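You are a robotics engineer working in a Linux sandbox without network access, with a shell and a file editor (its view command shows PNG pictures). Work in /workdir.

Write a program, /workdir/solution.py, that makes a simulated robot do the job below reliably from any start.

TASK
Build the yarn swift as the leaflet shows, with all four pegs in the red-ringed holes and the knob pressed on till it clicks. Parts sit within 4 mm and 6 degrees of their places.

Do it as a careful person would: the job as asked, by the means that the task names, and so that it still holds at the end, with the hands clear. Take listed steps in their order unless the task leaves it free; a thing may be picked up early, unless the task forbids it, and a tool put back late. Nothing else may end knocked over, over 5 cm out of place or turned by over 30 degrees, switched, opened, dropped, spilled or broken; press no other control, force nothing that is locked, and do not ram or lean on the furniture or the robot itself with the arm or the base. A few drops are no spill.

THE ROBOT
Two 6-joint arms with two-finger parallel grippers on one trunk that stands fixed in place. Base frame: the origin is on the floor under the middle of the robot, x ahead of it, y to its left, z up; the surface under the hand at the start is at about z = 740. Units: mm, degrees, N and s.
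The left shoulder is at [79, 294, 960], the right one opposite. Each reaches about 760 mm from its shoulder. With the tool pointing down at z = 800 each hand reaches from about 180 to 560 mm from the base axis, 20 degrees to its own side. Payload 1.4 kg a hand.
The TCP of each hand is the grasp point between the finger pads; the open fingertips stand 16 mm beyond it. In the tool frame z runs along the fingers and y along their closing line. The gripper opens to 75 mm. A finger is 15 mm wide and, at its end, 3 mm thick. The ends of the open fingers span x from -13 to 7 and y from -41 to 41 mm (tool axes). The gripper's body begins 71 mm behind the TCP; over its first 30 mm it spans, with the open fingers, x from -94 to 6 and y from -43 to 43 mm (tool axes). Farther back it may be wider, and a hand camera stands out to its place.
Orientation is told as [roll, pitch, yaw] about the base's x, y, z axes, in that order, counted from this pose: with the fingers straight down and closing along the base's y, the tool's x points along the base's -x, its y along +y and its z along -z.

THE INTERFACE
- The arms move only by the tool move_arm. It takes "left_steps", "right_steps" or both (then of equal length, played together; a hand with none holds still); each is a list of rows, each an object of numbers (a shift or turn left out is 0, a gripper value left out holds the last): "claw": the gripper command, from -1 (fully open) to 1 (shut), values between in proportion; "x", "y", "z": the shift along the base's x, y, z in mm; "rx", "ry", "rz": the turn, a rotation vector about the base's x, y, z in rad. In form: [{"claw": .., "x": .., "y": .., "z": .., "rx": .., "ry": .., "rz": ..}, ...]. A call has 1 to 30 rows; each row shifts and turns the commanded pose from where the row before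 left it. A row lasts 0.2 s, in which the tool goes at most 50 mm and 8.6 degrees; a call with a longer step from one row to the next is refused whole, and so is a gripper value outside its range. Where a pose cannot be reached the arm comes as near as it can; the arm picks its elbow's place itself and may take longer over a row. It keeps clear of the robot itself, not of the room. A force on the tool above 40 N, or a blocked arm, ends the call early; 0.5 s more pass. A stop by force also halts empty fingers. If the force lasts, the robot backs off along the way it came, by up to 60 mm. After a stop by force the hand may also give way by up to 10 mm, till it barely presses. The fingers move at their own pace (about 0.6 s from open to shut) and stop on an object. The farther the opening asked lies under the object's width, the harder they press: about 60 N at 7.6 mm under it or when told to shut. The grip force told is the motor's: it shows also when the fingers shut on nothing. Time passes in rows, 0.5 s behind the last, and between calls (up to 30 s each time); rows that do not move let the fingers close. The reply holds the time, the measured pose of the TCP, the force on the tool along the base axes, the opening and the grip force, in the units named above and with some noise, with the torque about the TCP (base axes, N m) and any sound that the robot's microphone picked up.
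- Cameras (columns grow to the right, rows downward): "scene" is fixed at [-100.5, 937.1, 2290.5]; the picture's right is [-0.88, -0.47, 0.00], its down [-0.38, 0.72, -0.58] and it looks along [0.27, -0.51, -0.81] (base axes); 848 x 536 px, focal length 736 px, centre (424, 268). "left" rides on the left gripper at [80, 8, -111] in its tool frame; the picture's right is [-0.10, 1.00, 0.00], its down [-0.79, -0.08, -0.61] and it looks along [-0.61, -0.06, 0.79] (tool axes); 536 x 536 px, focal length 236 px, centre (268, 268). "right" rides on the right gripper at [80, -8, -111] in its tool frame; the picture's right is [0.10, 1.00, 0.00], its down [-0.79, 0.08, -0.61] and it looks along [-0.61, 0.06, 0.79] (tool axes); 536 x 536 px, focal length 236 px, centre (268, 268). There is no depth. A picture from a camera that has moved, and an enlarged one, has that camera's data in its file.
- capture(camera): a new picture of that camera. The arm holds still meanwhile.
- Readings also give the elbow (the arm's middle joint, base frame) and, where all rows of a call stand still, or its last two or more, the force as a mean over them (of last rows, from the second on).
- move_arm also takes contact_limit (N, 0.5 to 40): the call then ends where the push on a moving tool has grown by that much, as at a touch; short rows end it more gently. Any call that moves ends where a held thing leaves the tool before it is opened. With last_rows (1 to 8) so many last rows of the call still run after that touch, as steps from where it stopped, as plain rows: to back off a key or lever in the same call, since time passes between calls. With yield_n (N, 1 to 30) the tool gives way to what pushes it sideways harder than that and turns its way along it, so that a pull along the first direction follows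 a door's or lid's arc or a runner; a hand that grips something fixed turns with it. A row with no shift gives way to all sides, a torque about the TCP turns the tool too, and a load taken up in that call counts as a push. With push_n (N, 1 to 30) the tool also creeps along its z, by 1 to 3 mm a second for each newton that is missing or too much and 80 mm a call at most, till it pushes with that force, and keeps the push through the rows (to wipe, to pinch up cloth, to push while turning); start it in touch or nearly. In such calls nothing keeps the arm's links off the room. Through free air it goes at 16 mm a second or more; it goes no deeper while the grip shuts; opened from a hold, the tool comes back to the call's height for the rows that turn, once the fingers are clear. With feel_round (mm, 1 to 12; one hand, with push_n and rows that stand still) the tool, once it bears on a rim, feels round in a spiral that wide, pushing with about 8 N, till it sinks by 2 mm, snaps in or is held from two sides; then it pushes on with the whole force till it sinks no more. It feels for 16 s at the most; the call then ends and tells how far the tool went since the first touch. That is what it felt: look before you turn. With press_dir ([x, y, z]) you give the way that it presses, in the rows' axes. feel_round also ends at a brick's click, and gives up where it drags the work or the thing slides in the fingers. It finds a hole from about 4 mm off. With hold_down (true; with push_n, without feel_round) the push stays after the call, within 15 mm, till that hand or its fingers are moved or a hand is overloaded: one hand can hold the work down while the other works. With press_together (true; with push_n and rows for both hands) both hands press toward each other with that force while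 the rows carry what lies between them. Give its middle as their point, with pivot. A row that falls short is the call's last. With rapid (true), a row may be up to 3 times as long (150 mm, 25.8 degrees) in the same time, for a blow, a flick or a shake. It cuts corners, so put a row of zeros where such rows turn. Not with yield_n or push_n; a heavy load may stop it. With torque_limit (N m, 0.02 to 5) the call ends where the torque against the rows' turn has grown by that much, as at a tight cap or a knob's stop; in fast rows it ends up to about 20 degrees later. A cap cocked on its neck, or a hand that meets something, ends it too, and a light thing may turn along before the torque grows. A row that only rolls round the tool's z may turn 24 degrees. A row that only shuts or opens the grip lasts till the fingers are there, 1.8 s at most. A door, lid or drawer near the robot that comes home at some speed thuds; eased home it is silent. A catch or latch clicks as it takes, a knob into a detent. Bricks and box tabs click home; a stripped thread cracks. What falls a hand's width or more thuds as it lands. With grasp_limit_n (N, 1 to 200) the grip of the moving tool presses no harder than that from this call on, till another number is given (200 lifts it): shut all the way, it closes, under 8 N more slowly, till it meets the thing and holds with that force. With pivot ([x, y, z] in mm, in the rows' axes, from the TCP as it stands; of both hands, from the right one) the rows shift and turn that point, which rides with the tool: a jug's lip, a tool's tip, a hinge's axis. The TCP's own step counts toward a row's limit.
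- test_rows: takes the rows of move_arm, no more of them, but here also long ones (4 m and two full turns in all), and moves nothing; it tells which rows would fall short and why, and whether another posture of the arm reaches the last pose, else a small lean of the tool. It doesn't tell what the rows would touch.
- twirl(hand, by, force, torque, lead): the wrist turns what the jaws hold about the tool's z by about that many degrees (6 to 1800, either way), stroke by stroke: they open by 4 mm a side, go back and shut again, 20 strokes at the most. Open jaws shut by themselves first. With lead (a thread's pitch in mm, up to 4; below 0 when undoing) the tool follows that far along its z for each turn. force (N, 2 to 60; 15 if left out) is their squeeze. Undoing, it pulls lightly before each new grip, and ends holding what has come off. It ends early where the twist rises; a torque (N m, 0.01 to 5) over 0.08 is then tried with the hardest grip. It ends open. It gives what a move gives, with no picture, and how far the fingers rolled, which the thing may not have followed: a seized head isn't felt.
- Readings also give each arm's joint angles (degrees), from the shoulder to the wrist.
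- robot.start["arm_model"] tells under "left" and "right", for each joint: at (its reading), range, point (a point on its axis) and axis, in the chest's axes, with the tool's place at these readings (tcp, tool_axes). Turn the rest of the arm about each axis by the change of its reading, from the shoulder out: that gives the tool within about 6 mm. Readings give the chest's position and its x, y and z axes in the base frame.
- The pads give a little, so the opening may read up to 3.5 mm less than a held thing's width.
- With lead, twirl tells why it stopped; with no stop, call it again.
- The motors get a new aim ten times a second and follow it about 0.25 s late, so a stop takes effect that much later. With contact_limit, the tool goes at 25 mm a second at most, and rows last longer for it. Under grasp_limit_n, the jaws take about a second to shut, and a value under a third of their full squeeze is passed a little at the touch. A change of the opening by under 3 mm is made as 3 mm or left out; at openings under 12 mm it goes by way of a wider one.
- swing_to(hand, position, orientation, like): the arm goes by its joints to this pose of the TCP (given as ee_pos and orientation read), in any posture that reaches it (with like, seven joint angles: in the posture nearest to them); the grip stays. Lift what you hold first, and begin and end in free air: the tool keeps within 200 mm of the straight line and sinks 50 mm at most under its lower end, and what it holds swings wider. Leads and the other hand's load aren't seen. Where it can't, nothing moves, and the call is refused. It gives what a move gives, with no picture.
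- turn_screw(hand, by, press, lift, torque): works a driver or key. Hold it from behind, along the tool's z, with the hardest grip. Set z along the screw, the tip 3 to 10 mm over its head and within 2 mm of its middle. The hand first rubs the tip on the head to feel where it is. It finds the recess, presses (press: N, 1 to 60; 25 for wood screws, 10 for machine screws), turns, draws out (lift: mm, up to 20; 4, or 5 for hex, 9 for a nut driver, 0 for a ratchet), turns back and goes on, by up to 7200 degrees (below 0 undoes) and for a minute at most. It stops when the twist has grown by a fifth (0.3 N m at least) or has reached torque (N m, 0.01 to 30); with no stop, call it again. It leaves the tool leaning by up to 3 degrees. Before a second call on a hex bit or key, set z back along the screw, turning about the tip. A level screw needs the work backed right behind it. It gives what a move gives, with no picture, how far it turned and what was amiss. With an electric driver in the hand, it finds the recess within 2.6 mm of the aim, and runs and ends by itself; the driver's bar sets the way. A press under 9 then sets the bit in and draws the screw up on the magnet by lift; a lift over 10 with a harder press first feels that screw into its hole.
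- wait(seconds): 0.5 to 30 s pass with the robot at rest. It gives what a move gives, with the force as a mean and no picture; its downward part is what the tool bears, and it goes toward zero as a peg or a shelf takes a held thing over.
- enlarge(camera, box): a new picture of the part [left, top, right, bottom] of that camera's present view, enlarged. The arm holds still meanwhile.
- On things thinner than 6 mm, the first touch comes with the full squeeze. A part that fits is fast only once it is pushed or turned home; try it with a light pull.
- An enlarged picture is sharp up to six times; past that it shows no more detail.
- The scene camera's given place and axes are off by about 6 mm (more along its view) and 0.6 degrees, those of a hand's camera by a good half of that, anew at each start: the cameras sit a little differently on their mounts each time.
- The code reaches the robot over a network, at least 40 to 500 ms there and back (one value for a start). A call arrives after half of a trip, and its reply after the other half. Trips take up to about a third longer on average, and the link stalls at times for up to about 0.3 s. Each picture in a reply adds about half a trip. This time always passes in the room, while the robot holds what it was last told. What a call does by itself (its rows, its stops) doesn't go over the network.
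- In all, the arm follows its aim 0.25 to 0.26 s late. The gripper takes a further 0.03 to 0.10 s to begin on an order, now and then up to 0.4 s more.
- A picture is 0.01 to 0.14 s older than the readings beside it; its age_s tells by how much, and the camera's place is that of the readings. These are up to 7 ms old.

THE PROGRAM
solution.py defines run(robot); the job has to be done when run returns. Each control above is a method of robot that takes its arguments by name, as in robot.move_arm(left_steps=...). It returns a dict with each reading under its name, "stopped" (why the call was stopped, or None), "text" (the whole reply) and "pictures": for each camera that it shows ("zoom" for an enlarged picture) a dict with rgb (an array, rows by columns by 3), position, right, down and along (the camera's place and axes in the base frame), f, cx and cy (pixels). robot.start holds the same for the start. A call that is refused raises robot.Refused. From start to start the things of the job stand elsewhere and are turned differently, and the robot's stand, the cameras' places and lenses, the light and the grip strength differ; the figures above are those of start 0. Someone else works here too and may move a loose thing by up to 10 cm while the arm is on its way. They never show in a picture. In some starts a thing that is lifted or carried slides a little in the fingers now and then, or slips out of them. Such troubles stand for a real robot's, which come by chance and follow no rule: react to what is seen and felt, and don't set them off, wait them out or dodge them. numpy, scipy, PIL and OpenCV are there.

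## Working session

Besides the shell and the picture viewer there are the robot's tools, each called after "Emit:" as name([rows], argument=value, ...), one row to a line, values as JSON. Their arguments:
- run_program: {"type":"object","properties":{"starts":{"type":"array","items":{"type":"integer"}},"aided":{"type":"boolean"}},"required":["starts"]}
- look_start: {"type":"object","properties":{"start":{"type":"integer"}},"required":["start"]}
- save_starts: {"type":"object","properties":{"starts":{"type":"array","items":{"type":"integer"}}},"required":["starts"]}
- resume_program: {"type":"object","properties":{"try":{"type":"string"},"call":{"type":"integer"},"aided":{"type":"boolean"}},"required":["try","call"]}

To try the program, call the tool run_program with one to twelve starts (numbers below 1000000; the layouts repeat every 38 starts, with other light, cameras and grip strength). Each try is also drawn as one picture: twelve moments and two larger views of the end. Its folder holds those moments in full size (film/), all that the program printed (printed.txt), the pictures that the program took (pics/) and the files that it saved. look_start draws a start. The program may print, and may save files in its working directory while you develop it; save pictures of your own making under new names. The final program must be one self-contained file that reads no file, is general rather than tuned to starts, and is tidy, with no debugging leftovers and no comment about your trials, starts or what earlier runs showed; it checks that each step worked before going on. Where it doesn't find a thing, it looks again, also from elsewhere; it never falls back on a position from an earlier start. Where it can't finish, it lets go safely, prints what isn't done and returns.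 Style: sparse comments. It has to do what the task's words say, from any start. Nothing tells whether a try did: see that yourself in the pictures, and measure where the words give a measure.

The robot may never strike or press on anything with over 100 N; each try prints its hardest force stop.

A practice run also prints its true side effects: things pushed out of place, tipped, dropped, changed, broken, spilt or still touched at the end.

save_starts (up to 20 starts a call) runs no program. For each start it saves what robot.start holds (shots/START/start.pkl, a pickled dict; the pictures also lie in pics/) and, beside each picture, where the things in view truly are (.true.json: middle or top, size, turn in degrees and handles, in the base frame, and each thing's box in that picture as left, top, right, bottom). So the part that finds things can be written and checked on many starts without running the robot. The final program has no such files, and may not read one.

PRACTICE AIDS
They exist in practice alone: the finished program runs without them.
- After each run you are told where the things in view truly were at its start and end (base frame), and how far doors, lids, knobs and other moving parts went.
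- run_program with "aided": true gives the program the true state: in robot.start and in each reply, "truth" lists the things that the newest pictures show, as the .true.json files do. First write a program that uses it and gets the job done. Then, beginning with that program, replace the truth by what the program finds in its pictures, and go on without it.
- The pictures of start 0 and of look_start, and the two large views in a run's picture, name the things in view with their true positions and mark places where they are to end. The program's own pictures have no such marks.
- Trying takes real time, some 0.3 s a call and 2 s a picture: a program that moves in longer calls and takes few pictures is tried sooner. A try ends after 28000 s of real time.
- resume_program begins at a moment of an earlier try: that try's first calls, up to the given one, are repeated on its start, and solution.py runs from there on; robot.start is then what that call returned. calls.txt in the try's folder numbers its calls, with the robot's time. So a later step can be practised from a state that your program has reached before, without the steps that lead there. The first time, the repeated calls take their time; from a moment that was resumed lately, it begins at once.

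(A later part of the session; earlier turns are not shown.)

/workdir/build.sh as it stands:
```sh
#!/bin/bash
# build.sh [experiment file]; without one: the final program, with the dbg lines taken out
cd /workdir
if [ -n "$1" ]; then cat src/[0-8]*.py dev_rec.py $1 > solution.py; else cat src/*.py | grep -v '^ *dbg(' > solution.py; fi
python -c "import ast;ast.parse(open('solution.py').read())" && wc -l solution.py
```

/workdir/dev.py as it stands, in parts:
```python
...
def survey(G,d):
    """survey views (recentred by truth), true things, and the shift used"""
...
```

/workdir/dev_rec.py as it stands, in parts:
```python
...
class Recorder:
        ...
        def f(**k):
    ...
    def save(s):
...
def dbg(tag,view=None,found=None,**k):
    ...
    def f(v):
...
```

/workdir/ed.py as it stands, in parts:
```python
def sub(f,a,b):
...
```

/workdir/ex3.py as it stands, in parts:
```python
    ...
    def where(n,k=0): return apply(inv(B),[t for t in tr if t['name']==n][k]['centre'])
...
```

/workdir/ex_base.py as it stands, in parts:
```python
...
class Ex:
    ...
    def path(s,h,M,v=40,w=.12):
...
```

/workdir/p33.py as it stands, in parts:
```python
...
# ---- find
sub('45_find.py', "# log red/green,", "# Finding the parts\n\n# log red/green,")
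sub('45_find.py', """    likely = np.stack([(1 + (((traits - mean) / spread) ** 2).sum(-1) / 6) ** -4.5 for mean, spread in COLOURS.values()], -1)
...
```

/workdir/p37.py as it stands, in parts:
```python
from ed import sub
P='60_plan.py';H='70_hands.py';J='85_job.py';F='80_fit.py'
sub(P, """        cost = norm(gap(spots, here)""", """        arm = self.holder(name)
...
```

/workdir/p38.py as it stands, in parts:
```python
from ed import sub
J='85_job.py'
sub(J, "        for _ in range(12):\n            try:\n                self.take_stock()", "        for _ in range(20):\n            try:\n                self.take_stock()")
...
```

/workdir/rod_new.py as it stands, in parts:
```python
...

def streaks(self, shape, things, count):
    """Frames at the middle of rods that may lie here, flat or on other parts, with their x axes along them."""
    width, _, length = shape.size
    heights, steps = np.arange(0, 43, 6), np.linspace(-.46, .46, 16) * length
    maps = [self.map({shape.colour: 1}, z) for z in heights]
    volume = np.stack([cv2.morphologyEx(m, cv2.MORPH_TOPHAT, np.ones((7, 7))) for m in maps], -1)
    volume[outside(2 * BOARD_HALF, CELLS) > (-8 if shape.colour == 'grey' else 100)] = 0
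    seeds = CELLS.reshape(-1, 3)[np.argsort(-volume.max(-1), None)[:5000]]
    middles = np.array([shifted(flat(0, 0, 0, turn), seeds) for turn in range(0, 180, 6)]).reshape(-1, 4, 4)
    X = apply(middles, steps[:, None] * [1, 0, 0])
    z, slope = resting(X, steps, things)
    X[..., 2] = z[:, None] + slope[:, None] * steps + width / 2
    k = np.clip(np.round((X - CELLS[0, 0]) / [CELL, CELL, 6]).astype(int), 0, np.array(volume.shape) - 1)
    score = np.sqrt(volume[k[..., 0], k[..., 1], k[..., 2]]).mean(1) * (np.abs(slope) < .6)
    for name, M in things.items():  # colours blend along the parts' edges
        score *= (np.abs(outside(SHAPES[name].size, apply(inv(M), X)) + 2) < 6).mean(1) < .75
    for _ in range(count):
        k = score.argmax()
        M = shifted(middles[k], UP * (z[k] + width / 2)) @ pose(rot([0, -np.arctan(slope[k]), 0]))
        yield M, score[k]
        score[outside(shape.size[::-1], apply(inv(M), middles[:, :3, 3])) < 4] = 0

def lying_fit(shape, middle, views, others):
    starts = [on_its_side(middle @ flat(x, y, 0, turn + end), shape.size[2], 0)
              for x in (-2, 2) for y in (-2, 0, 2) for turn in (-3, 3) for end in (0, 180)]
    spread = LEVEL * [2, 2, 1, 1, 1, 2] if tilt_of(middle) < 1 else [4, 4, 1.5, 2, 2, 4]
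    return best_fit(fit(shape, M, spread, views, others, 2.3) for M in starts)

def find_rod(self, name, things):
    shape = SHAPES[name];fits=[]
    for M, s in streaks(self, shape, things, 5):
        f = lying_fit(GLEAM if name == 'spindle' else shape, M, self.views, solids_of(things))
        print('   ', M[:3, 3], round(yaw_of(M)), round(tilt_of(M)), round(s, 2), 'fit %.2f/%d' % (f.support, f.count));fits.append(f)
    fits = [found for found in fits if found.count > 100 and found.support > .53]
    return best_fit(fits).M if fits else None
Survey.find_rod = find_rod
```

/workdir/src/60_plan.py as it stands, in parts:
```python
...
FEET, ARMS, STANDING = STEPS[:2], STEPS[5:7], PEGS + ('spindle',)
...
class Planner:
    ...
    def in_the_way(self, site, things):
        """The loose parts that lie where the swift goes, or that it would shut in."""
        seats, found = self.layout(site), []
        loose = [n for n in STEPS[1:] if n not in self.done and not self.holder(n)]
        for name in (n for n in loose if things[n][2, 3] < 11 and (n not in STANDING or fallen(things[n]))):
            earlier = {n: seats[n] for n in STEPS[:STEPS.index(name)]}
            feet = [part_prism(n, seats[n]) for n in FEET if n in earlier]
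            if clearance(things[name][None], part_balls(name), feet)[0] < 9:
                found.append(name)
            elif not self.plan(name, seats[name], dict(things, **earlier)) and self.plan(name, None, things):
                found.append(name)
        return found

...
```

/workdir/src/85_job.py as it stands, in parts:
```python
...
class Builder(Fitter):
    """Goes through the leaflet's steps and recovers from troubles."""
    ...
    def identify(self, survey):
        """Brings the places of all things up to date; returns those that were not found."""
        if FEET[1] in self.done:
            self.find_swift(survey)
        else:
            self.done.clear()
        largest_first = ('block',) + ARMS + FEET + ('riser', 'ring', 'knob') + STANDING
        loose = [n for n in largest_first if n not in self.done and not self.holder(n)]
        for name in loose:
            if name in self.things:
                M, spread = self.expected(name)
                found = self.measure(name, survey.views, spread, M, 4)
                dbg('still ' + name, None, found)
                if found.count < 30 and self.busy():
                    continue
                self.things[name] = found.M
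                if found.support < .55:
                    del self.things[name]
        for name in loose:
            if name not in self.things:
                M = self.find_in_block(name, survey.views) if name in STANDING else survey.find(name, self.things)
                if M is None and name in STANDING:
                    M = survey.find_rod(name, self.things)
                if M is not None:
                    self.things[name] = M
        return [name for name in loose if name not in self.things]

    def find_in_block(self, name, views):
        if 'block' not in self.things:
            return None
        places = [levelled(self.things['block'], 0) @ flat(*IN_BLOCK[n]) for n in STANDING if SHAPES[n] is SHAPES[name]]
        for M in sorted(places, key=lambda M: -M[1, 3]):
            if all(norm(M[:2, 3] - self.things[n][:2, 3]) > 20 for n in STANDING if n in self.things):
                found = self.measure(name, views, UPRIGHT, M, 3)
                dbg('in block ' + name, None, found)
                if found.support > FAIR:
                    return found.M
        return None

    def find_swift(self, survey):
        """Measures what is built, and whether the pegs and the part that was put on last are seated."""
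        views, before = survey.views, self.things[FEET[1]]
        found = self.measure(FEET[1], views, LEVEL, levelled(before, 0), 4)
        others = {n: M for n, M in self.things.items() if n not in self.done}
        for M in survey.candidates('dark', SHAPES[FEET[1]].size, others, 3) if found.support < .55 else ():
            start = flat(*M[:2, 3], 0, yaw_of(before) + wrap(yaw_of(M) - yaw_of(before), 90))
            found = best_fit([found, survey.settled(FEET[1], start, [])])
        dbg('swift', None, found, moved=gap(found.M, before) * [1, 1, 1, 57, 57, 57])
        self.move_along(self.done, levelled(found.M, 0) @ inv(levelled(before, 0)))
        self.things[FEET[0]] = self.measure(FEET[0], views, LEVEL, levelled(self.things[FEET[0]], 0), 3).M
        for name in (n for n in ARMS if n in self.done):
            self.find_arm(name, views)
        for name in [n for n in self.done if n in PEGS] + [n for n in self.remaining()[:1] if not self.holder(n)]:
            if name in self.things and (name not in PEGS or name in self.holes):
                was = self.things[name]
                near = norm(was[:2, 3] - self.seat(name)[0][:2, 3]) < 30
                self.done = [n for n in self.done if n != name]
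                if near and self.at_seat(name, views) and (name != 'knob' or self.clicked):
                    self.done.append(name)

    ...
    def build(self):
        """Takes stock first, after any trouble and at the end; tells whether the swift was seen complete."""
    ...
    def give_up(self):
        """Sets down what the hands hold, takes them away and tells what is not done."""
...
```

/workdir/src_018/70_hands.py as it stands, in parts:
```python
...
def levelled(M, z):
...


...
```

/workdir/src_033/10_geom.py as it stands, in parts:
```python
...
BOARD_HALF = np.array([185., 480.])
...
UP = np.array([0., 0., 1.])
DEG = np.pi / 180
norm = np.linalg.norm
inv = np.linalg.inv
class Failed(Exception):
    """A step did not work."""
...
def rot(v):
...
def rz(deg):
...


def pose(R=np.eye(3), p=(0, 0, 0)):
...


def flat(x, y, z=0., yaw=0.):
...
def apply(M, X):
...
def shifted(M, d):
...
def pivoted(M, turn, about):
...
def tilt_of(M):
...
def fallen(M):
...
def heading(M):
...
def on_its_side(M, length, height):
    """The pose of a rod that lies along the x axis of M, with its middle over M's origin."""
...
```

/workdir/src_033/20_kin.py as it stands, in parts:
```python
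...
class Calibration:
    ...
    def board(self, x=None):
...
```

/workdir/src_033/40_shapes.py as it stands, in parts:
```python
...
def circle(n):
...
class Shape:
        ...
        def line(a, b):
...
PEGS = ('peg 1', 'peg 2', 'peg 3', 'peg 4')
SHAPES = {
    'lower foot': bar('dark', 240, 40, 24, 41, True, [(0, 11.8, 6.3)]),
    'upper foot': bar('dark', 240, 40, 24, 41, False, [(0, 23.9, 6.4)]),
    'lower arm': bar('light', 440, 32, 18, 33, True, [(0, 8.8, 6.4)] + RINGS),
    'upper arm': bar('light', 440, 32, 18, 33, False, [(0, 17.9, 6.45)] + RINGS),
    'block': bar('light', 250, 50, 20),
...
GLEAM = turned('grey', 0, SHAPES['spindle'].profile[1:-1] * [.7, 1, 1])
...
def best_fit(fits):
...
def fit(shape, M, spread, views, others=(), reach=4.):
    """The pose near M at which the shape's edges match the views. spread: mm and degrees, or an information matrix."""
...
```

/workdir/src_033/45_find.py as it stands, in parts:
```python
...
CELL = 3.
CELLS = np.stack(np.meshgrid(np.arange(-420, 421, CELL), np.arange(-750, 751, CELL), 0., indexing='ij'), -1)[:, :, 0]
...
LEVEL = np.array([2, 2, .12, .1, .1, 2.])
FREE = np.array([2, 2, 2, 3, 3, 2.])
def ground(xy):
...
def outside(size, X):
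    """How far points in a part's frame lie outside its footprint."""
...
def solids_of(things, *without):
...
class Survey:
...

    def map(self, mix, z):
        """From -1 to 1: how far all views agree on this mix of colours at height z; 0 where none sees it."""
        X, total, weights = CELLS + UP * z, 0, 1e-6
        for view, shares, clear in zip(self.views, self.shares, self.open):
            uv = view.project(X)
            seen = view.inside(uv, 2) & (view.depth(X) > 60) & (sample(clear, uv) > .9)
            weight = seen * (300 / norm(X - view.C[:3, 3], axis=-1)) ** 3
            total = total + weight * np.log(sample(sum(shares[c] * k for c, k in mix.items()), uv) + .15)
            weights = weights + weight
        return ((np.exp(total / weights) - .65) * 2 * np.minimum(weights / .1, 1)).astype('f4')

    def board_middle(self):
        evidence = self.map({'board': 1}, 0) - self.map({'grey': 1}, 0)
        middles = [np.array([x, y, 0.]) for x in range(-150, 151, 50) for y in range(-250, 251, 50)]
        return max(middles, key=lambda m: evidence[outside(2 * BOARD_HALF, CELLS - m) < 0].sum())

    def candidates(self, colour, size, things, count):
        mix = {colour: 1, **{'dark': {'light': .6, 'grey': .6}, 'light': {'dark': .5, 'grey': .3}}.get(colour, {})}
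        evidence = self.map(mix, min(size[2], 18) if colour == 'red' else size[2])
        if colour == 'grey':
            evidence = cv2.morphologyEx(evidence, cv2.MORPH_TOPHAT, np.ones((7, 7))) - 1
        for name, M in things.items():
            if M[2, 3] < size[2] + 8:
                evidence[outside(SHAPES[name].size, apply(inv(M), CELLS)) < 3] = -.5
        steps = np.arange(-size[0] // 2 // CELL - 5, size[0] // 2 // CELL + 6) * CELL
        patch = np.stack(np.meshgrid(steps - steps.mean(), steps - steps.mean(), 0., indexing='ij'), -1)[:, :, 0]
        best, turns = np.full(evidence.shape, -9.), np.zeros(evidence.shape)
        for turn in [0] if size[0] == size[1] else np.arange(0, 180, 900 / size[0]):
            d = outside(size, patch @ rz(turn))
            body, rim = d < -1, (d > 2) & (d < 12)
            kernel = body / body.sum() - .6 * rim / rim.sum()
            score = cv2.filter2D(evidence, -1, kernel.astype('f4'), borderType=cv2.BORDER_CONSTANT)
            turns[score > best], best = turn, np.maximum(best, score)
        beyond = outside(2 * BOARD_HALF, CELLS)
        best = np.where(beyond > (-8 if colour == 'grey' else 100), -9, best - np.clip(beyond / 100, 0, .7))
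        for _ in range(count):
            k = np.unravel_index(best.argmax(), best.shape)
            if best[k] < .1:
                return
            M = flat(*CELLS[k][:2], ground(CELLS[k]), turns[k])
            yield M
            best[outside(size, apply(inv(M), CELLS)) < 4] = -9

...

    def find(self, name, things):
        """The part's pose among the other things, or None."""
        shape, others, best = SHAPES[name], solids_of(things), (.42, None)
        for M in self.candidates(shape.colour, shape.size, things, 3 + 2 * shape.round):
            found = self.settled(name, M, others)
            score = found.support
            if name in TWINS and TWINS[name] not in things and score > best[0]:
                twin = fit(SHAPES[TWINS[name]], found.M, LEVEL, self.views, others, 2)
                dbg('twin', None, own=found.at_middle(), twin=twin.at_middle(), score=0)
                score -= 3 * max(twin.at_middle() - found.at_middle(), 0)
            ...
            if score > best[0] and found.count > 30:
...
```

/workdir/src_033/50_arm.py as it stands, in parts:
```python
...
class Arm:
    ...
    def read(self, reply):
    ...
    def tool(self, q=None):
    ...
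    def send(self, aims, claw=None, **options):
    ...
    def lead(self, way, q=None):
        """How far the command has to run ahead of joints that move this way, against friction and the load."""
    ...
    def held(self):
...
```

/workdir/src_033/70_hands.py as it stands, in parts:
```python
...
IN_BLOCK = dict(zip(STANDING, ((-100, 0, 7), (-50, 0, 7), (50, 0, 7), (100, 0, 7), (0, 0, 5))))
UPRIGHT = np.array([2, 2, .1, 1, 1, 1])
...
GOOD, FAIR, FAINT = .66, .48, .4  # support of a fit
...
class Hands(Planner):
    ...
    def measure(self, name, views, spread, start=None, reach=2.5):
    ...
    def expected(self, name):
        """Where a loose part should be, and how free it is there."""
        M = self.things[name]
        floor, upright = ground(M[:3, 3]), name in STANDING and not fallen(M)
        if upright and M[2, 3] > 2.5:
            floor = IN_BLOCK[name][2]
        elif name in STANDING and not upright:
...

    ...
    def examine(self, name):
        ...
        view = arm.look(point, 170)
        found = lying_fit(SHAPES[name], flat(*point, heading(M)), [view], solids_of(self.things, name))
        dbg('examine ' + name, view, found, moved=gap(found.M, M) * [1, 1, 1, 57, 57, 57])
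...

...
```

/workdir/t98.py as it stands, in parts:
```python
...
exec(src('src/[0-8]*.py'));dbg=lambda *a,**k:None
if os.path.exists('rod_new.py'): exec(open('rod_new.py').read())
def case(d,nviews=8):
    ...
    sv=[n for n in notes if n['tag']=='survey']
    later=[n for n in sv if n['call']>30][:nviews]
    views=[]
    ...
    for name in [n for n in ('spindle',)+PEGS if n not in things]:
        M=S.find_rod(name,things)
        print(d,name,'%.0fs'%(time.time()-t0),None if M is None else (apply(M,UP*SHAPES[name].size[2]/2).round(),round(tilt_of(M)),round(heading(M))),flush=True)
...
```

```bash
cd /workdir && python - <<'E'
from ed import sub
sub('45_find.py','''def lying_fit(shape, middle, views, others):
    """The best fit of a rod whose axis is roughly the x axis of middle, either way round."""
    starts = [on_its_side(middle @ flat(x, y, 0, turn + end), shape.size[2], 0)
              for x in (-2, 2) for y in (-2, 0, 2) for turn in (-3, 3) for end in (0, 180)]
    return best_fit(fit(shape, M, LEVEL * [2, 2, 1, 1, 1, 2], views, others, 2.3) for M in starts)
''','''def lying_fit(shape, middle, views, others):
    """The best fit of a rod whose axis is roughly the x axis of middle, either way round."""
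    starts = [on_its_side(middle @ flat(x, y, 0, turn + end), shape.size[2], 0)
              for x in (-2, 2) for y in (-2, 0, 2) for turn in (-3, 3) for end in (0, 180)]
    spread = LEVEL * [2, 2, 1, 1, 1, 2] if tilt_of(middle) < 1 else [4, 4, .7, 1.2, 1.2, 4]
    return best_fit(fit(shape, M, spread, views, others, 2.3) for M in starts)


def resting(X, steps, things):
    """Middle height and slope of sticks that are let down on the board and the parts; X: their points at steps."""
    top = ground(X)
    for name, M in things.items():
        size = SHAPES[name].size
        if M[2, 3] < 20 and size[2] < 50:
            top = np.where(outside(size, apply(inv(M), X)) < 2, np.maximum(top, M[2, 3] + size[2]), top)
    i, j = np.nonzero((steps[:, None] < 0) & (steps > 0))
    slopes = (top[:, j] - top[:, i]) / (steps[j] - steps[i])
    heights = top[:, i] - slopes * steps[i]
    return heights.max(1), slopes[np.arange(len(X)), heights.argmax(1)]
''')
sub('45_find.py','''    def board_middle(self):
''','''    def thin(self, colour, z):
        """From 0 to 2: the map of the colour, less all that is wider than a rod. Grey tells only on the board."""
        evidence = cv2.morphologyEx(self.map({colour: 1}, z), cv2.MORPH_TOPHAT, np.ones((7, 7)))
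        return evidence * (outside(2 * BOARD_HALF, CELLS) < (-8 if colour == 'grey' else 100))

    def board_middle(self):
''')
sub('45_find.py','''        evidence = self.map(mix, min(size[2], 18) if colour == 'red' else size[2])
        if colour == 'grey':
            evidence = cv2.morphologyEx(evidence, cv2.MORPH_TOPHAT, np.ones((7, 7))) - 1
''','''        z = min(size[2], 18) if colour == 'red' else size[2]
        evidence = self.thin(colour, z) - 1 if colour == 'grey' else self.map(mix, z)
''')
sub('45_find.py',"np.where(beyond > (-8 if colour == 'grey' else 100), -9,","np.where(beyond > 100, -9,")
s=open('src/45_find.py').read()
a=s.index("    def find_rod(");b=s.index("    def find(self")
s=s[:a]+'''    def streaks(self, shape, things, count):
        """Where a rod may lie, flat or on other parts: frames with x along it, and how well its colour shows there."""
        width, _, length = shape.size
        volume = np.stack([self.thin(shape.colour, z) for z in range(0, 43, 6)], -1)
        seeds = CELLS.reshape(-1, 3)[np.argsort(-volume.max(-1), None)[:5000]]
        middles = pose(rz(np.arange(0, 180, 6))[:, None], seeds).reshape(-1, 4, 4)
        steps = np.linspace(-.46, .46, 16) * length
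        X = apply(middles, np.outer(steps, [1, 0, 0]))
        z, slope = resting(X, steps, things)
        X[..., 2] = z[:, None] + slope[:, None] * steps + width / 2
        cells = np.clip(np.round((X - CELLS[0, 0]) / [CELL, CELL, 6]).astype(int), 0, np.array(volume.shape) - 1)
        score = np.sqrt(volume[tuple(cells.T)]).mean(0) * (np.abs(slope) < .6)
        for name, M in things.items():  # colours blend along the parts' edges
            score *= (np.abs(outside(SHAPES[name].size, apply(inv(M), X)) + 2) < 6).mean(1) < .75
        for _ in range(count):
            k = score.argmax()
            M = shifted(middles[k], UP * (z[k] + width / 2)) @ pose(rot([0, -np.arctan(slope[k]), 0]))
            yield M, score[k]
            score[outside(shape.size[::-1], apply(inv(M), middles[:, :3, 3])) < 4] = 0

    def find_rod(self, name, things, holes):
        """The pose of a spindle or peg that lies, stands loose or is cocked in one of the holes, or None."""
        shape, others = SHAPES[name], solids_of(things)
        width, _, length = shape.size
        lying = GLEAM if name == 'spindle' else shape
        fits = [(lying_fit(lying, M, self.views, others), score) for M, score in self.streaks(shape, things, 5)]
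        rods = {n: M for n, M in things.items() if SHAPES[n].size[2] > 50}
        leans = np.r_[circle(8) * 9, circle(16) * 18] * DEG
        standing = [[pivoted(shifted(M, UP * 8), lean, apply(M, UP * 14)) for lean in leans] for M in holes]
        for floor in (0, 22):
            for M in self.candidates(shape.colour, np.array([width, width, length + floor - 3]), rods, 4):
                standing.append([shifted(M, d + UP * floor) for d in np.r_[np.zeros((1, 3)), circle(5) * 4]])
        fits += [(best_fit(fit(shape, M, FREE, self.views, others, 3) for M in starts), 1.1) for starts in standing]
        dbg('rod ' + name, None, fits=str([(f.M[:3, 3].round().tolist(), round(tilt_of(f.M)), round(float(f.support), 2), f.count, round(float(s), 2)) for f, s in fits if f.support * s > .45]))
        found, score = max(fits, key=lambda pair: pair[0].support * pair[1] * (pair[0].count > 70))
        return found.M if found.support * score > .6 and found.count > 70 else None

'''+s[b:]
open('src/45_find.py','w').write(s)
sub('85_job.py','''                M = self.find_in_block(name, survey.views) if name in STANDING else survey.find(name, self.things)
                if M is None and name in STANDING:
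                    M = survey.find_rod(name, self.things)
''','''                M = self.find_rod(name, survey) if name in STANDING else survey.find(name, self.things)
''')
s=open('src/85_job.py').read()
a=s.index("    def find_in_block(");b=s.index("    def find_swift(")
s=s[:a]+'''    def find_rod(self, name, survey):
        """Looks for the spindle or a peg in the block's free holes first, then everywhere."""
        if 'block' not in self.things:
            return None
        holes = [levelled(self.things['block'], 0) @ flat(*IN_BLOCK[n]) for n in STANDING if SHAPES[n] is SHAPES[name]]
        holes = [M for M in sorted(holes, key=lambda M: -M[1, 3])
                 if all(norm(M[:3, 3] - self.things[n][:3, 3]) > 14 for n in STANDING if n in self.things)]
        for M in holes:
            found = self.measure(name, survey.views, UPRIGHT, M, 3)
            dbg('in block ' + name, None, found)
            if found.support > FAIR:
                return found.M
        return survey.find_rod(name, self.things, holes)

'''+s[b:]
open('src/85_job.py','w').write(s)
sub('70_hands.py','''        M = self.things[name]
        point = apply(M, UP * SHAPES[name].size[2] / 2)
        arm =''','''        M = self.things[name]
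        middle = M @ inv(on_its_side(np.eye(4), SHAPES[name].size[2], 0))
        point = middle[:3, 3]
        arm =''')
sub('70_hands.py',"lying_fit(SHAPES[name], flat(*point, heading(M)), [view]","lying_fit(SHAPES[name], middle, [view]")
sub('60_plan.py',"for name in (n for n in loose if things[n][2, 3] < 11 and (n not in STANDING or fallen(things[n]))):",
 "for name in (n for n in loose if (fallen(things[n]) if n in STANDING else things[n][2, 3] < 11)):")
s=open('t98.py').read()
s=s.replace("if os.path.exists('rod_new.py'): exec(open('rod_new.py').read())","dbg=lambda *a,**k:print('  ',k.get('fits','')[:400])")
s=s.replace("M=S.find_rod(name,things)","M=S.find_rod(name,things,[levelled(things['block'],0)@flat(*IN_BLOCK[name])])")
open('t98.py','w').write(s)
E
(python t98.py 034_start{0,1,4,5,6,7} > /tmp/a.txt 2>&1 &  python t98.py 026_start{1,3,5,8,11,14} >/tmp/b.txt 2>&1; wait); cat /tmp/a.txt /tmp/b.txt | sed 's/\.0,/,/g;s/\.0]/]/g' | cut -c1-250
```

```text
   [([-113, 372, 6], 90, 0.72, 42, 0.99), ([146, 80, 6], 90, 0.66, 60, 0.77), ([-3, -274, 6], 90, 0.74, 139, 0.74), ([18, -310, 13], 21, 0.57, 272, 1.1), ([41, -319, -2], 3, 0.53, 225, 1.1)]
034_start0 spindle 29s (array([  33., -314.,   54.]), 21, -15)
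   [([48, -310, 6], 90, 0.74, 184, 1.22), ([-141, 355, 1], 2, 0.48, 76, 1.1)]
034_start1 spindle 26s (array([  92., -310.,    6.]), 90, 0)
   [([52, -310, 6], 90, 0.72, 177, 1.15), ([50, -346, 6], 90, 0.85, 29, 0.87), ([-114, 372, 6], 90, 0.62, 41, 0.83), ([32, -353, 24], 3, 0.45, 158, 1.1)]
034_start4 spindle 27s (array([  96., -312.,    6.]), 90, -3)
   [([31, -303, 26], 90, 0.7, 80, 1.08), ([66, 115, 6], 90, 0.71, 44, 0.99), ([142, 346, 6], 90, 0.84, 45, 0.9), ([21, -308, 13], 10, 0.51, 72, 1.1), ([19, -323, -1], 2, 0.43, 79, 1.1)]
034_start5 spindle 27s (array([  40., -346.,   26.]), 90, -78)
   [([3, -277, 29], 105, 0.63, 244, 1.39), ([-44, 377, 6], 90, 0.85, 13, 1.13), ([-43, 376, 6], 90, 0.84, 17, 0.9)]
034_start6 spindle 37s (array([ -34., -256.,   18.]), 105, 150)
   [([24, -314, 35], 109, 0.68, 203, 1.1), ([49, -402, 6], 90, 0.8, 27, 0.93), ([-114, 380, 6], 90, 0.61, 43, 0.87), ([-48, -105, 6], 90, 0.86, 40, 0.8), ([20, -307, 12], 21, 0.44, 210, 1.1), ([16, -349, 25], 1, 0.48, 169, 1.1)]
034_start7 spindle 27s (array([  66., -311.,   21.]), 109, 4)
   [([-106, -190, 6], 90, 0.87, 17, 0.71), ([61, -150, -1], 1, 0.73, 344, 1.1)]
026_start1 spindle 24s (array([  61., -150.,   44.]), 1, -126)
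   [([21, -212, 14], 8, 0.45, 238, 1.1), ([-123, -148, 0], 3, 0.55, 59, 1.1), ([-127, -160, 21], 1, 0.5, 83, 1.1)]
026_start1 peg 4 50s None
   [([-71, -197, 6], 90, 0.71, 293, 1.4), ([-139, 273, 6], 90, 0.79, 40, 0.99), ([-141, 347, 6], 90, 0.86, 25, 0.96), ([65, -6, 6], 90, 0.64, 52, 0.91), ([49, -341, 6], 90, 0.85, 34, 0.83)]
026_start3 spindle 24s (array([ -89., -238.,    6.]), 90, -115)
   [([13, -137, 9], 90, 0.76, 329, 1.26), ([21, -359, 9], 2, 0.73, 199, 1.1), ([10, -369, 22], 1, 0.45, 237, 1.1)]
026_start3 peg 2 57s (array([ -38., -127.,    9.]), 90, 170)
   [([144, -196, 6], 90, 0.52, 253, 0.98), ([46, -349, 6], 90, 0.86, 16, 0.94), ([142, 351, 6], 90, 0.84, 45, 0.89), ([67, 127, 6], 90, 0.58, 113, 0.87), ([21, -310, 13], 17, 0.53, 54, 1.1)]
026_start5 spindle 35s None
   [([143, -209, 9], 90, 0.74, 250, 1.31), ([21, -360, 15], 8, 0.56, 103, 1.1), ([20, -216, 1], 8, 0.47, 236, 1.1), ([-113, -344, 21], 1, 0.5, 64, 1.1)]
026_start5 peg 2 63s (array([ 164., -162.,    9.]), 90, 66)
   [([116, -65, 6], 90, 0.67, 68, 0.91), ([120, 158, 6], 90, 0.7, 52, 0.89), ([97, 282, 6], 90, 0.77, 46, 0.85), ([46, -285, 6], 90, 0.85, 36, 0.83)]
026_start8 spindle 27s None
   [([52, -46, 9], 90, 0.77, 268, 1.36), ([-33, -256, 9], 90, 0.76, 286, 1.35), ([22, -411, 9], 5, 0.5, 256, 1.1), ([-73, 289, 0], 3, 0.46, 60, 1.1), ([-77, 289, 22], 2, 0.42, 69, 1.1)]
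026_start8 peg 1 47s (array([ 13., -81.,   9.]), 90, -138)
   [([-7, -163, 6], 90, 0.61, 224, 1.41), ([-60, -476, 6], 90, 0.87, 16, 0.88), ([-75, -390, 6], 90, 0.8, 16, 0.8), ([-177, 293, -1], 2, 0.43, 55, 1.1), ([-163, 252, 23], 1, 0.42, 66, 1.1)]
026_start11 spindle 22s (array([ -48., -145.,    6.]), 90, 157)
   [([-207, -256, 3], 90, 0.47, 56, 0.98), ([-229, -241, 3], 90, 0.53, 56, 0.98), ([-210, 479, 3], 90, 0.49, 67, 0.94), ([-229, -200, 3], 90, 0.52, 40, 0.93), ([-208, 340, 3], 90, 0.63, 36, 0.87), ([20, -410, 15], 8, 0.46, 107, 1.1), ([2, -100, 0], 0
026_start11 peg 1 46s (array([   2., -100.,   52.]), 0, -145)
   [([-16, -46, 6], 90, 0.58, 210, 1.23), ([-134, -365, 6], 90, 0.87, 15, 1.11), ([-113, 372, 6], 90, 0.85, 19, 1.03), ([50, -341, 6], 90, 0.84, 31, 0.88)]
026_start14 spindle 21s (array([-53., -71.,   6.]), 90, -145)
   [([75, -243, 29], 90, 0.63, 286, 1.1), ([-211, -319, 3], 90, 0.48, 99, 1.07), ([-215, -481, 3], 90, 0.49, 90, 1.01), ([22, -210, 10], 6, 0.51, 220, 1.1)]
026_start14 peg 4 43s (array([  23., -244.,   29.]), 90, -180)
```

```bash
cd /workdir && cat > ex15.py <<'E'


def run(robot):
    robot = Recorder(robot)
    job = robot.job = Builder(robot)
    rng = np.random.default_rng(int(abs(robot.start['left_ee_pos'][0]) * 1000 + robot.start['pictures']['scene']['rgb'].sum()) % 100000)
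    todo, take = {'spindle', PEGS[rng.integers(4)]}, job.take

    def patched(name, target):
        arm = take(name, target)
        if name in todo:
            todo.remove(name)
            h, M = rng.uniform(22, 50), arm.tool()
            qs = arm.line(M, shifted(M, UP * (h + 40)))
            k = int(len(qs) * h / (h + 40))
            arm.send(qs[1:k + 1] + arm.lead(np.sign(qs[-1] - qs[0])))
            print('drop', name, arm.held()[:3, 3].round())
            arm.holds = None
            arm.send(qs[k + 1:] + arm.lead(np.sign(qs[-1] - qs[0])), 15 if name == 'spindle' else 21)
            del job.things[name]
            raise Failed('dropped')
        return arm
    job.take = patched
    try:
        if job.build():
            print('The swift is built.')
        else:
            job.give_up()
    except Exception:
        print(traceback.format_exc()[-900:])
    finally:
        print('calls', len(robot.log))
        robot.save()
E
./build.sh ex15.py
```

```text
2462 solution.py
```

Emit:
run_program(starts=[0,1,5,6,7,10])

```text
start 0: the program ran to its end; ended at 1022 s after 369 calls; force stops 0; side effects: none; picture: runs/035_start0/film.png
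truly, at the start (base frame, mm): lower swift foot middle [579.0, 205.0, 758.0], turned -80.0 degrees; upper swift foot middle [419.0, 321.0, 758.0], turned 93.0 degrees; swift spindle middle [501.0, -280.0, 795.0], turned -90.0 degrees; swift riser middle [500.0, 428.0, 761.0], turned -109.0 degrees; bearing ring middle [293.0, 317.0, 749.0], turned 81.0 degrees; lower swift arm middle [351.0, 268.0, 755.0], turned -90.0 degrees; upper swift arm middle [414.0, -361.0, 755.0], turned 84.0 degrees; swift peg middle [501.0, -180.0, 805.0], turned -90.0 degrees; swift peg middle [501.0, -230.0, 805.0], turned -90.0 degrees; swift peg middle [501.0, -330.0, 805.0], turned -90.0 degrees; swift peg middle [501.0, -380.0, 805.0], turned -90.0 degrees; swift knob middle [494.0, 233.0, 757.0], turned -174.0 degrees; blue project board middle [481.0, 30.0, 743.0], turned -90.0 degrees; peg block middle [501.0, -280.0, 756.0], turned -90.0 degrees
truly, at the end (base frame, mm): lower swift foot middle [398.0, -40.0, 758.0], turned -30.0 degrees; upper swift foot middle [398.0, -41.0, 758.0], turned -120.0 degrees; swift spindle middle [516.0, -281.0, 802.0], turned -92.0 degrees; swift riser middle [500.0, 428.0, 761.0], turned -109.0 degrees; bearing ring middle [293.0, 317.0, 749.0], turned 81.0 degrees; lower swift arm middle [351.0, 268.0, 755.0], turned -90.0 degrees; upper swift arm middle [414.0, -361.0, 755.0], turned 84.0 degrees; swift peg middle [501.0, -180.0, 805.0], turned -90.0 degrees; swift peg middle [501.0, -230.0, 805.0], turned -90.0 degrees; swift peg middle [501.0, -330.0, 805.0], turned -90.0 degrees; swift peg middle [501.0, -380.0, 805.0], turned -90.0 degrees; swift knob middle [494.0, 233.0, 757.0], turned -174.0 degrees; peg block middle [501.0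, -280.0, 756.0], turned -90.0 degrees
drop spindle [  22. -310.   60.]
Trouble: dropped
Trouble: cannot find the spindle
Trouble: cannot find the spindle
Trouble: cannot find the spindle
Trouble: cannot find the spindle
Trouble: cannot find the spindle
Trouble: cannot find the spindle
Not done: spindle, riser, ring, lower arm, upper arm, peg 1, peg 2, peg 3, peg 4, knob
calls 370

start 1: the program ran to its end; ended at 974 s after 490 calls; force stops 0; side effects: none; picture: runs/035_start1/film.png
truly, at the start (base frame, mm): lower swift foot middle [533.0, 19.0, 758.0], turned -112.0 degrees; upper swift foot middle [382.0, 385.0, 758.0], turned -86.0 degrees; swift spindle middle [451.0, -280.0, 795.0], turned -90.0 degrees; swift riser middle [379.0, 173.0, 761.0], turned -113.0 degrees; bearing ring middle [248.0, 249.0, 750.0], turned 99.0 degrees; lower swift arm middle [301.0, 268.0, 755.0], turned -90.0 degrees; upper swift arm middle [287.0, -297.0, 755.0], turned 80.0 degrees; swift peg middle [451.0, -180.0, 805.0], turned -90.0 degrees; swift peg middle [451.0, -230.0, 805.0], turned -90.0 degrees; swift peg middle [451.0, -330.0, 805.0], turned -90.0 degrees; swift peg middle [451.0, -380.0, 805.0], turned -90.0 degrees; swift knob middle [487.0, 188.0, 757.0], turned 97.0 degrees; peg block middle [451.0, -280.0, 756.0], turned -90.0 degrees; blue project board middle [431.0, 30.0, 743.0], turned -90.0 degrees
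truly, at the end (base frame, mm): lower swift foot middle [382.0, -20.0, 758.0], turned -86.0 degrees; upper swift foot middle [382.0, -20.0, 758.0], turned 4.0 degrees; swift riser middle [383.0, -19.0, 785.0], turned -170.0 degrees; lower swift arm middle [384.0, -19.0, 817.0], turned -43.0 degrees; upper swift arm middle [384.0, -19.0, 817.0], turned 47.0 degrees; swift peg middle [489.0, 95.0, 864.0], turned -28.0 degrees; swift peg middle [498.0, -124.0, 865.0], turned -73.0 degrees; swift peg middle [270.0, 86.0, 865.0], turned -13.0 degrees; swift peg middle [279.0, -132.0, 865.0], turned -43.0 degrees; swift knob middle [383.0, -18.0, 840.0], turned 71.0 degrees; peg block middle [451.0, -279.0, 756.0], turned -90.0 degrees
drop spindle [  20. -310.   73.]
Trouble: dropped
drop peg 3 [  22. -359.   81.]
Trouble: dropped
The swift is built.
calls 491

start 5: the program ran to its end; ended at 961 s after 547 calls; force stops 0; side effects: none; picture: runs/035_start5/film.png
truly, at the start (base frame, mm): lower swift foot middle [471.0, -70.0, 758.0], turned -90.0 degrees; upper swift foot middle [551.0, 364.0, 758.0], turned 86.0 degrees; swift spindle middle [451.0, -380.0, 795.0], turned -90.0 degrees; swift riser middle [542.0, 1.0, 761.0], turned -174.0 degrees; bearing ring middle [527.0, 202.0, 750.0], turned -36.0 degrees; lower swift arm middle [301.0, 168.0, 755.0], turned -90.0 degrees; upper swift arm middle [358.0, -215.0, 755.0], turned 87.0 degrees; swift peg middle [451.0, -280.0, 805.0], turned -90.0 degrees; swift peg middle [451.0, -330.0, 805.0], turned -90.0 degrees; swift peg middle [451.0, -430.0, 805.0], turned -90.0 degrees; swift peg middle [451.0, -480.0, 805.0], turned -90.0 degrees; swift knob middle [358.0, 304.0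, 757.0], turned 76.0 degrees; peg block middle [451.0, -380.0, 756.0], turned -90.0 degrees; blue project board middle [431.0, -70.0, 743.0], turned -90.0 degrees
truly, at the end (base frame, mm): lower swift foot middle [402.0, -77.0, 758.0], turned -75.0 degrees; upper swift foot middle [402.0, -77.0, 758.0], turned 15.0 degrees; swift riser middle [403.0, -77.0, 785.0], turned -144.0 degrees; lower swift arm middle [404.0, -76.0, 817.0], turned 149.0 degrees; upper swift arm middle [404.0, -76.0, 817.0], turned 59.0 degrees; swift peg middle [485.0, 56.0, 864.0], turned -16.0 degrees; swift peg middle [537.0, -157.0, 865.0], turned -16.0 degrees; swift peg middle [271.0, 3.0, 865.0], turned -22.0 degrees; swift peg middle [323.0, -208.0, 865.0], turned -62.0 degrees; swift knob middle [404.0, -76.0, 840.0], turned 16.0 degrees; peg block middle [451.0, -380.0, 756.0], turned -90.0 degrees
drop spindle [  21. -309.   62.]
Trouble: dropped
drop peg 3 [  21. -360.   82.]
Trouble: dropped
The swift is built.
calls 548

start 6: the program ran to its end; ended at 1093 s after 582 calls; force stops 0; side effects: none; picture: runs/035_start6/film.png
truly, at the start (base frame, mm): lower swift foot middle [537.0, 183.0, 758.0], turned 110.0 degrees; upper swift foot middle [362.0, 549.0, 758.0], turned 89.0 degrees; swift spindle middle [455.0, -164.0, 795.0], turned -90.0 degrees; swift riser middle [547.0, 507.0, 761.0], turned 79.0 degrees; bearing ring middle [501.0, 383.0, 750.0], turned 46.0 degrees; lower swift arm middle [300.0, 383.0, 755.0], turned -90.0 degrees; upper swift arm middle [317.0, -192.0, 755.0], turned -102.0 degrees; swift peg middle [454.0, -64.0, 805.0], turned -90.0 degrees; swift peg middle [454.0, -114.0, 805.0], turned -90.0 degrees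; swift peg middle [455.0, -214.0, 805.0], turned -90.0 degrees; swift peg middle [456.0, -264.0, 805.0], turned -90.0 degrees; swift knob middle [358.0, 103.0, 757.0], turned 17.0 degrees; blue project board middle [432.0, 146.0, 743.0], turned -90.0 degrees; peg block middle [455.0, -164.0, 756.0], turned -90.0 degrees; swift leaflet middle [759.0, 134.0, 873.0], turned -83.0 degrees
truly, at the end (base frame, mm): lower swift foot middle [399.0, 105.0, 758.0], turned 105.0 degrees; upper swift foot middle [399.0, 105.0, 758.0], turned 15.0 degrees; swift riser middle [399.0, 105.0, 785.0], turned -38.0 degrees; lower swift arm middle [400.0, 105.0, 817.0], turned 150.0 degrees; upper swift arm middle [400.0, 106.0, 817.0], turned -120.0 degrees; swift peg middle [477.0, 240.0, 864.0], turned -120.0 degrees; swift peg middle [534.0, 27.0, 865.0], turned -120.0 degrees; swift peg middle [323.0, -29.0, 865.0], turned 18.0 degrees; swift peg middle [266.0, 183.0, 865.0], turned -45.0 degrees; swift knob middle [399.0, 105.0, 840.0], turned 16.0 degrees
drop spindle [  29. -308.   65.]
Trouble: dropped
drop peg 3 [  19. -360.   81.]
Trouble: dropped
Trouble: no hand can bring a peg to the far hole
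The swift is built.
calls 583

start 7: the program ran to its end; ended at 1009 s after 589 calls; force stops 0; side effects: none; picture: runs/035_start7/film.png
truly, at the start (base frame, mm): lower swift foot middle [322.0, -169.0, 758.0], turned -100.0 degrees; upper swift foot middle [443.0, 253.0, 758.0], turned -96.0 degrees; swift spindle middle [501.0, -330.0, 795.0], turned -90.0 degrees; swift riser middle [584.0, 369.0, 761.0], turned 116.0 degrees; bearing ring middle [548.0, 116.0, 750.0], turned 149.0 degrees; lower swift arm middle [351.0, 218.0, 755.0], turned -90.0 degrees; upper swift arm middle [421.0, -177.0, 755.0], turned -86.0 degrees; swift peg middle [501.0, -230.0, 805.0], turned -90.0 degrees; swift peg middle [501.0, -280.0, 805.0], turned -90.0 degrees; swift peg middle [501.0, -380.0, 805.0], turned -90.0 degrees; swift peg middle [501.0, -430.0, 805.0], turned -90.0 degrees; swift knob middle [410.0, 77.0, 757.0], turned 0.0 degrees; peg block middle [501.0, -330.0, 756.0], turned -90.0 degrees; blue project board middle [481.0, -20.0, 743.0], turned -90.0 degrees
truly, at the end (base frame, mm): lower swift foot middle [387.0, -83.0, 758.0], turned 155.0 degrees; upper swift foot middle [387.0, -83.0, 758.0], turned 65.0 degrees; swift riser middle [388.0, -83.0, 785.0], turned 148.0 degrees; lower swift arm middle [388.0, -82.0, 817.0], turned -160.0 degrees; upper swift arm middle [388.0, -81.0, 817.0], turned -69.0 degrees; swift peg middle [243.0, -135.0, 865.0], turned -1.0 degrees; swift peg middle [333.0, 63.0, 864.0], turned -25.0 degrees; swift peg middle [534.0, -29.0, 865.0], turned -25.0 degrees; swift peg middle [443.0, -226.0, 865.0], turned -69.0 degrees; swift knob middle [388.0, -82.0, 840.0], turned -26.0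 degrees; peg block middle [500.0, -330.0, 756.0], turned -90.0 degrees
drop spindle [  20. -309.   59.]
Trouble: dropped
drop peg 1 [  23. -208.   80.]
Trouble: dropped
The swift is built.
calls 590

start 10: the program ran to its end; ended at 871 s after 514 calls; force stops 0; side effects: none; picture: runs/035_start10/film.png
truly, at the start (base frame, mm): lower swift foot middle [339.0, 12.0, 758.0], turned 80.0 degrees; upper swift foot middle [326.0, 290.0, 758.0], turned -90.0 degrees; swift spindle middle [401.0, -330.0, 795.0], turned -90.0 degrees; swift riser middle [497.0, 402.0, 761.0], turned 57.0 degrees; bearing ring middle [535.0, 46.0, 750.0], turned 129.0 degrees; lower swift arm middle [251.0, 218.0, 755.0], turned -90.0 degrees; upper swift arm middle [251.0, -258.0, 755.0], turned -90.0 degrees; swift peg middle [401.0, -230.0, 805.0], turned -90.0 degrees; swift peg middle [401.0, -280.0, 805.0], turned -90.0 degrees; swift peg middle [401.0, -380.0, 805.0], turned -90.0 degrees; swift peg middle [401.0, -430.0, 805.0], turned -90.0 degrees; swift knob middle [478.0, 215.0, 757.0], turned -108.0 degrees; peg block middle [401.0, -330.0, 756.0], turned -90.0 degrees; blue project board middle [381.0, -20.0, 743.0], turned -90.0 degrees
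truly, at the end (base frame, mm): lower swift foot middle [407.0, -37.0, 758.0], turned 108.0 degrees; upper swift foot middle [407.0, -37.0, 758.0], turned -161.0 degrees; swift riser middle [407.0, -36.0, 785.0], turned 75.0 degrees; lower swift arm middle [407.0, -36.0, 817.0], turned -26.0 degrees; upper swift arm middle [408.0, -36.0, 817.0], turned -116.0 degrees; swift peg middle [475.0, 104.0, 865.0], turned -26.0 degrees; swift peg middle [546.0, -104.0, 865.0], turned -41.0 degrees; swift peg middle [268.0, 33.0, 865.0], turned -15.0 degrees; swift peg middle [340.0, -175.0, 865.0], turned -56.0 degrees; swift knob middle [407.0, -36.0, 840.0], turned -75.0 degrees; peg block middle [402.0, -329.0, 756.0], turned -90.0 degrees
drop spindle [  23. -310.   77.]
Trouble: dropped
drop peg 3 [  23. -360.   61.]
Trouble: dropped
The swift is built.
calls 515
```

```bash
cd /workdir; grep -h "rod spindle\|in block spindle" runs/035_start0/dbg.txt | sed 's/\.0,/,/g;s/\.0]/]/g' | cut -c1-330 | head -6;  for k in 1 5 6 7 10; do echo == $k; grep -h "examine\|TROUBLE\|SITE\|RELAY\| rod " runs/035_start$k/dbg.txt | sed 's/\.0,/,/g;s/\.0]/]/g' | cut -c1-130 | tail -n +2; done
```

```text
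20 in block spindle sup 0.67/276 
123 in block spindle sup 0.31/273 
123 rod spindle fits=[([-113, 458, 6], 90, 0.86, 24, 1.13), ([49, -345, 6], 90, 0.82, 30, 0.74), ([-3, -204, 6], 90, 0.73, 114, 0.67), ([19, -312, 13], 18, 0.49, 264, 1.1), ([43, -314, -4], 2, 0.52, 229, 1.1)]
141 in block spindle sup 0.37/414 
141 rod spindle fits=[([-113, 458, 6], 90, 0.82, 46, 1.13), ([-117, 115, 6], 90, 0.66, 127, 0.75), ([17, -310, 11], 22, 0.5, 382, 1.1), ([43, -310, -4], 1, 0.5, 340, 1.1), ([37, -310, -2], 4, 0.51, 342, 1.1)]
163 in block spindle sup 0.33/274 
== 1
86 TROUBLE e=dropped
111 rod spindle fits=[([22, -306, 36], 109, 0.69, 230, 1.19), ([-32, -23, 6], 90, 0.83, 21, 0.74), ([-145, -413, 6], 90, 0.87, 17,
113 examine spindle v113 sup 0.60/166 moved=[1.58 -0.11 -0.88 0.15 1.21 0.07]
113 SITE at=[-48.37 -49.53] yaw=94.19 moves=['spindle']
364 TROUBLE e=dropped
387 SITE at=[-48.88 -49.41] yaw=94.16 moves=[]
== 5
126 TROUBLE e=dropped
151 rod spindle fits=[([20, -305, 36], 109, 0.72, 125, 1.25), ([-63, -388, 6], 90, 0.87, 12, 1.21), ([-78, -319, 6], 90, 0.87, 14,
153 examine spindle v153 sup 0.52/163 moved=[1.61 -0.69 -0.75 0.42 1.55 1.07]
153 SITE at=[-28.91 -7.71] yaw=104.75 moves=['spindle']
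417 TROUBLE e=dropped
442 SITE at=[-28.41 -7.09] yaw=104.72 moves=[]
== 6
102 TROUBLE e=dropped
127 rod spindle fits=[([22, -303, 37], 111, 0.58, 279, 1.32), ([-144, -90, 6], 90, 0.75, 55, 0.72), ([22, -309, 13], 17, 0.42, 265
129 examine spindle v129 sup 0.60/179 moved=[-0.51 -0.60 0.61 -0.06 0.25 0.21]
129 SITE at=[-33.16 -41.34] yaw=104.43 moves=['spindle']
388 TROUBLE e=dropped
413 rod peg 3 fits=[([36, -359, 29], 103, 0.78, 224, 1.31)]
415 examine peg 3 v415 sup 0.73/203 moved=[-0.56 -0.60 -0.01 0.09 -1.23 0.38]
415 SITE at=[-33.00 -41.06] yaw=104.47 moves=['peg 3']
462 RELAY k=None
462 TROUBLE e=no hand can bring a peg to the far hole
489 examine peg 4 v489 sup 0.70/189 moved=[0.17 -0.38 -0.01 0.00 0.00 -0.19]
489 SITE at=[-32.98 -41.06] yaw=104.47 moves=['peg 4']
== 7
132 TROUBLE e=dropped
157 rod spindle fits=[([46, -310, 6], 90, 0.7, 155, 1.12), ([50, -312, 6], 90, 0.83, 29, 0.93), ([5, -352, 21], 4, 0.45, 177, 1.1)
159 examine spindle v159 sup 0.53/143 moved=[-0.83 2.90 0.01 0.00 0.00 -0.74]
159 SITE at=[-97.50 -58.88] yaw=-24.96 moves=['spindle']
374 TROUBLE e=dropped
399 rod peg 1 fits=[([19, -201, 34], 106, 0.76, 239, 1.32)]
401 examine peg 1 v401 sup 0.71/200 moved=[0.53 -0.43 -1.01 0.74 -0.22 0.27]
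401 SITE at=[-94.09 -63.34] yaw=-25.24 moves=['peg 1']
== 10
90 TROUBLE e=dropped
115 rod spindle fits=[([15, -310, 39], 112, 0.63, 228, 1.24), ([21, -308, 14], 18, 0.47, 148, 1.1), ([-176, 297, 0], 1, 0.47, 55, 
117 examine spindle v117 sup 0.57/168 moved=[1.29 0.26 -0.98 -0.34 1.60 -0.88]
117 SITE at=[24.21 -17.27] yaw=110.03 moves=['spindle']
393 TROUBLE e=dropped
418 SITE at=[25.74 -16.60] yaw=107.93 moves=[]
```

```bash
cd /workdir && python - <<'E'
from ed import sub
sub('45_find.py','''    def map(self, mix, z):
        """From -1 to 1: how far all views agree on this mix of colours at height z; 0 where none sees it."""
        X, total, weights = CELLS + UP * z, 0, 1e-6
''','''    def agreement(self, mix, X):
        """From -1 to 1: how far all views agree on this mix of colours at the points X; 0 where none sees them."""
        total, weights = 0, 1e-6
''')
sub('45_find.py','''    def thin(self, colour, z):
''','''    def map(self, mix, z):
        return self.agreement(mix, CELLS + UP * z)

    def thin(self, colour, z):
''')
sub('45_find.py','''        fits += [(best_fit(fit(shape, M, FREE, self.views, others, 3) for M in starts), 1.1) for starts in standing]
''','''        for starts in standing:
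            found = best_fit(fit(shape, M, FREE, self.views, others, 3) for M in starts)
            upper_half = apply(found.M, np.outer(np.linspace(.45, .95, 12) * length, UP))
            fits.append((found, np.sqrt(1 + self.agreement({shape.colour: 1}, upper_half)).mean()))
''')
s=open('t98.py').read()
s=s.replace("n['call']>30","n['call']>(100 if d[:3]=='035' else 30)")
open('t98.py','w').write(s)
E
sed -i 's/if f.support \* s > .45\]/if f.support * s > .35 and f.count > 70]/' src/45_find.py
(python t98.py 035_start0 034_start{0,1,4,5} > /tmp/a.txt 2>&1 &  python t98.py 026_start{1,5,11} >/tmp/b.txt 2>&1; wait); cat /tmp/a.txt /tmp/b.txt | sed 's/\.0,/,/g;s/\.0]/]/g' | cut -c1-250
```

```text
   [([-112, 344, 6], 90, 0.57, 78, 0.72), ([-3, -204, 6], 90, 0.73, 114, 0.67), ([19, -312, 13], 18, 0.49, 264, 1.28), ([43, -314, -4], 2, 0.52, 229, 1.02)]
035_start0 spindle 35s (array([  33., -310.,   55.]), 18, 7)
   [([123, 152, 30], 90, 0.44, 272, 0.97), ([114, 198, 30], 90, 0.44, 219, 0.86), ([-3, -274, 6], 90, 0.74, 139, 0.74), ([18, -310, 13], 21, 0.57, 272, 1.35), ([41, -319, -2], 3, 0.53, 225, 0.98)]
034_start0 spindle 28s (array([  33., -314.,   54.]), 21, -15)
   [([48, -310, 6], 90, 0.74, 184, 1.22)]
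034_start1 spindle 30s (array([  92., -310.,    6.]), 90, 0)
   [([52, -310, 6], 90, 0.72, 177, 1.15), ([-121, -10, 24], 90, 0.42, 237, 0.87)]
034_start4 spindle 29s (array([  96., -312.,    6.]), 90, -3)
   [([31, -303, 26], 90, 0.7, 80, 1.08), ([21, -308, 13], 10, 0.51, 72, 1.15), ([19, -323, -1], 2, 0.43, 79, 0.84)]
034_start5 spindle 23s (array([  40., -346.,   26.]), 90, -78)
   [([61, -150, -1], 1, 0.73, 344, 1.0)]
026_start1 spindle 35s (array([  61., -150.,   44.]), 1, -126)
   [([-208, 181, 3], 90, 0.51, 79, 0.76), ([-191, -338, 3], 90, 0.48, 81, 0.74)]
026_start1 peg 4 62s None
   [([144, -196, 6], 90, 0.52, 253, 0.98), ([67, 127, 6], 90, 0.58, 113, 0.87), ([-122, 488, 24], 90, 0.45, 108, 0.86)]
026_start5 spindle 35s None
   [([143, -209, 9], 90, 0.74, 250, 1.31), ([0, -403, 43], 110, 0.44, 92, 0.96), ([1, -361, 43], 109, 0.41, 99, 0.92), ([-287, -267, 3], 90, 0.49, 78, 0.74), ([21, -360, 15], 8, 0.56, 103, 1.39), ([20, -216, 1], 8, 0.47, 236, 1.36)]
026_start5 peg 2 66s (array([ 164., -162.,    9.]), 90, 66)
   [([-7, -163, 6], 90, 0.61, 224, 1.41), ([-177, 218, -1], 2, 0.35, 105, 1.25), ([-177, -67, 0], 2, 0.3, 137, 1.38), ([-170, 219, 22], 2, 0.35, 102, 1.08)]
026_start11 spindle 28s (array([ -48., -145.,    6.]), 90, 157)
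   [([20, -410, 15], 8, 0.46, 107, 1.22), ([2, -100, 0], 0, 0.81, 219, 1.35), ([4, -99, 19], 3, 0.47, 201, 1.3)]
026_start11 peg 1 56s (array([   2., -100.,   52.]), 0, -145)
```

```bash
cd /workdir && sed -e "s/todo, take = {'spindle', PEGS\[rng.integers(4)\]}, job.take/todo, take = {'spindle'}, job.take; rng.integers(4)/" -e "s/        arm = take(name, target)/        if name == 'riser' and 'spindle' in job.done: raise KeyboardInterrupt\n        arm = take(name, target)/" -e "s/    except Exception:/    except KeyboardInterrupt:\n        print('SPINDLE IN')\n    except Exception:/" ex15.py > ex16.py && ./build.sh ex16.py
```

```text
2471 solution.py
```

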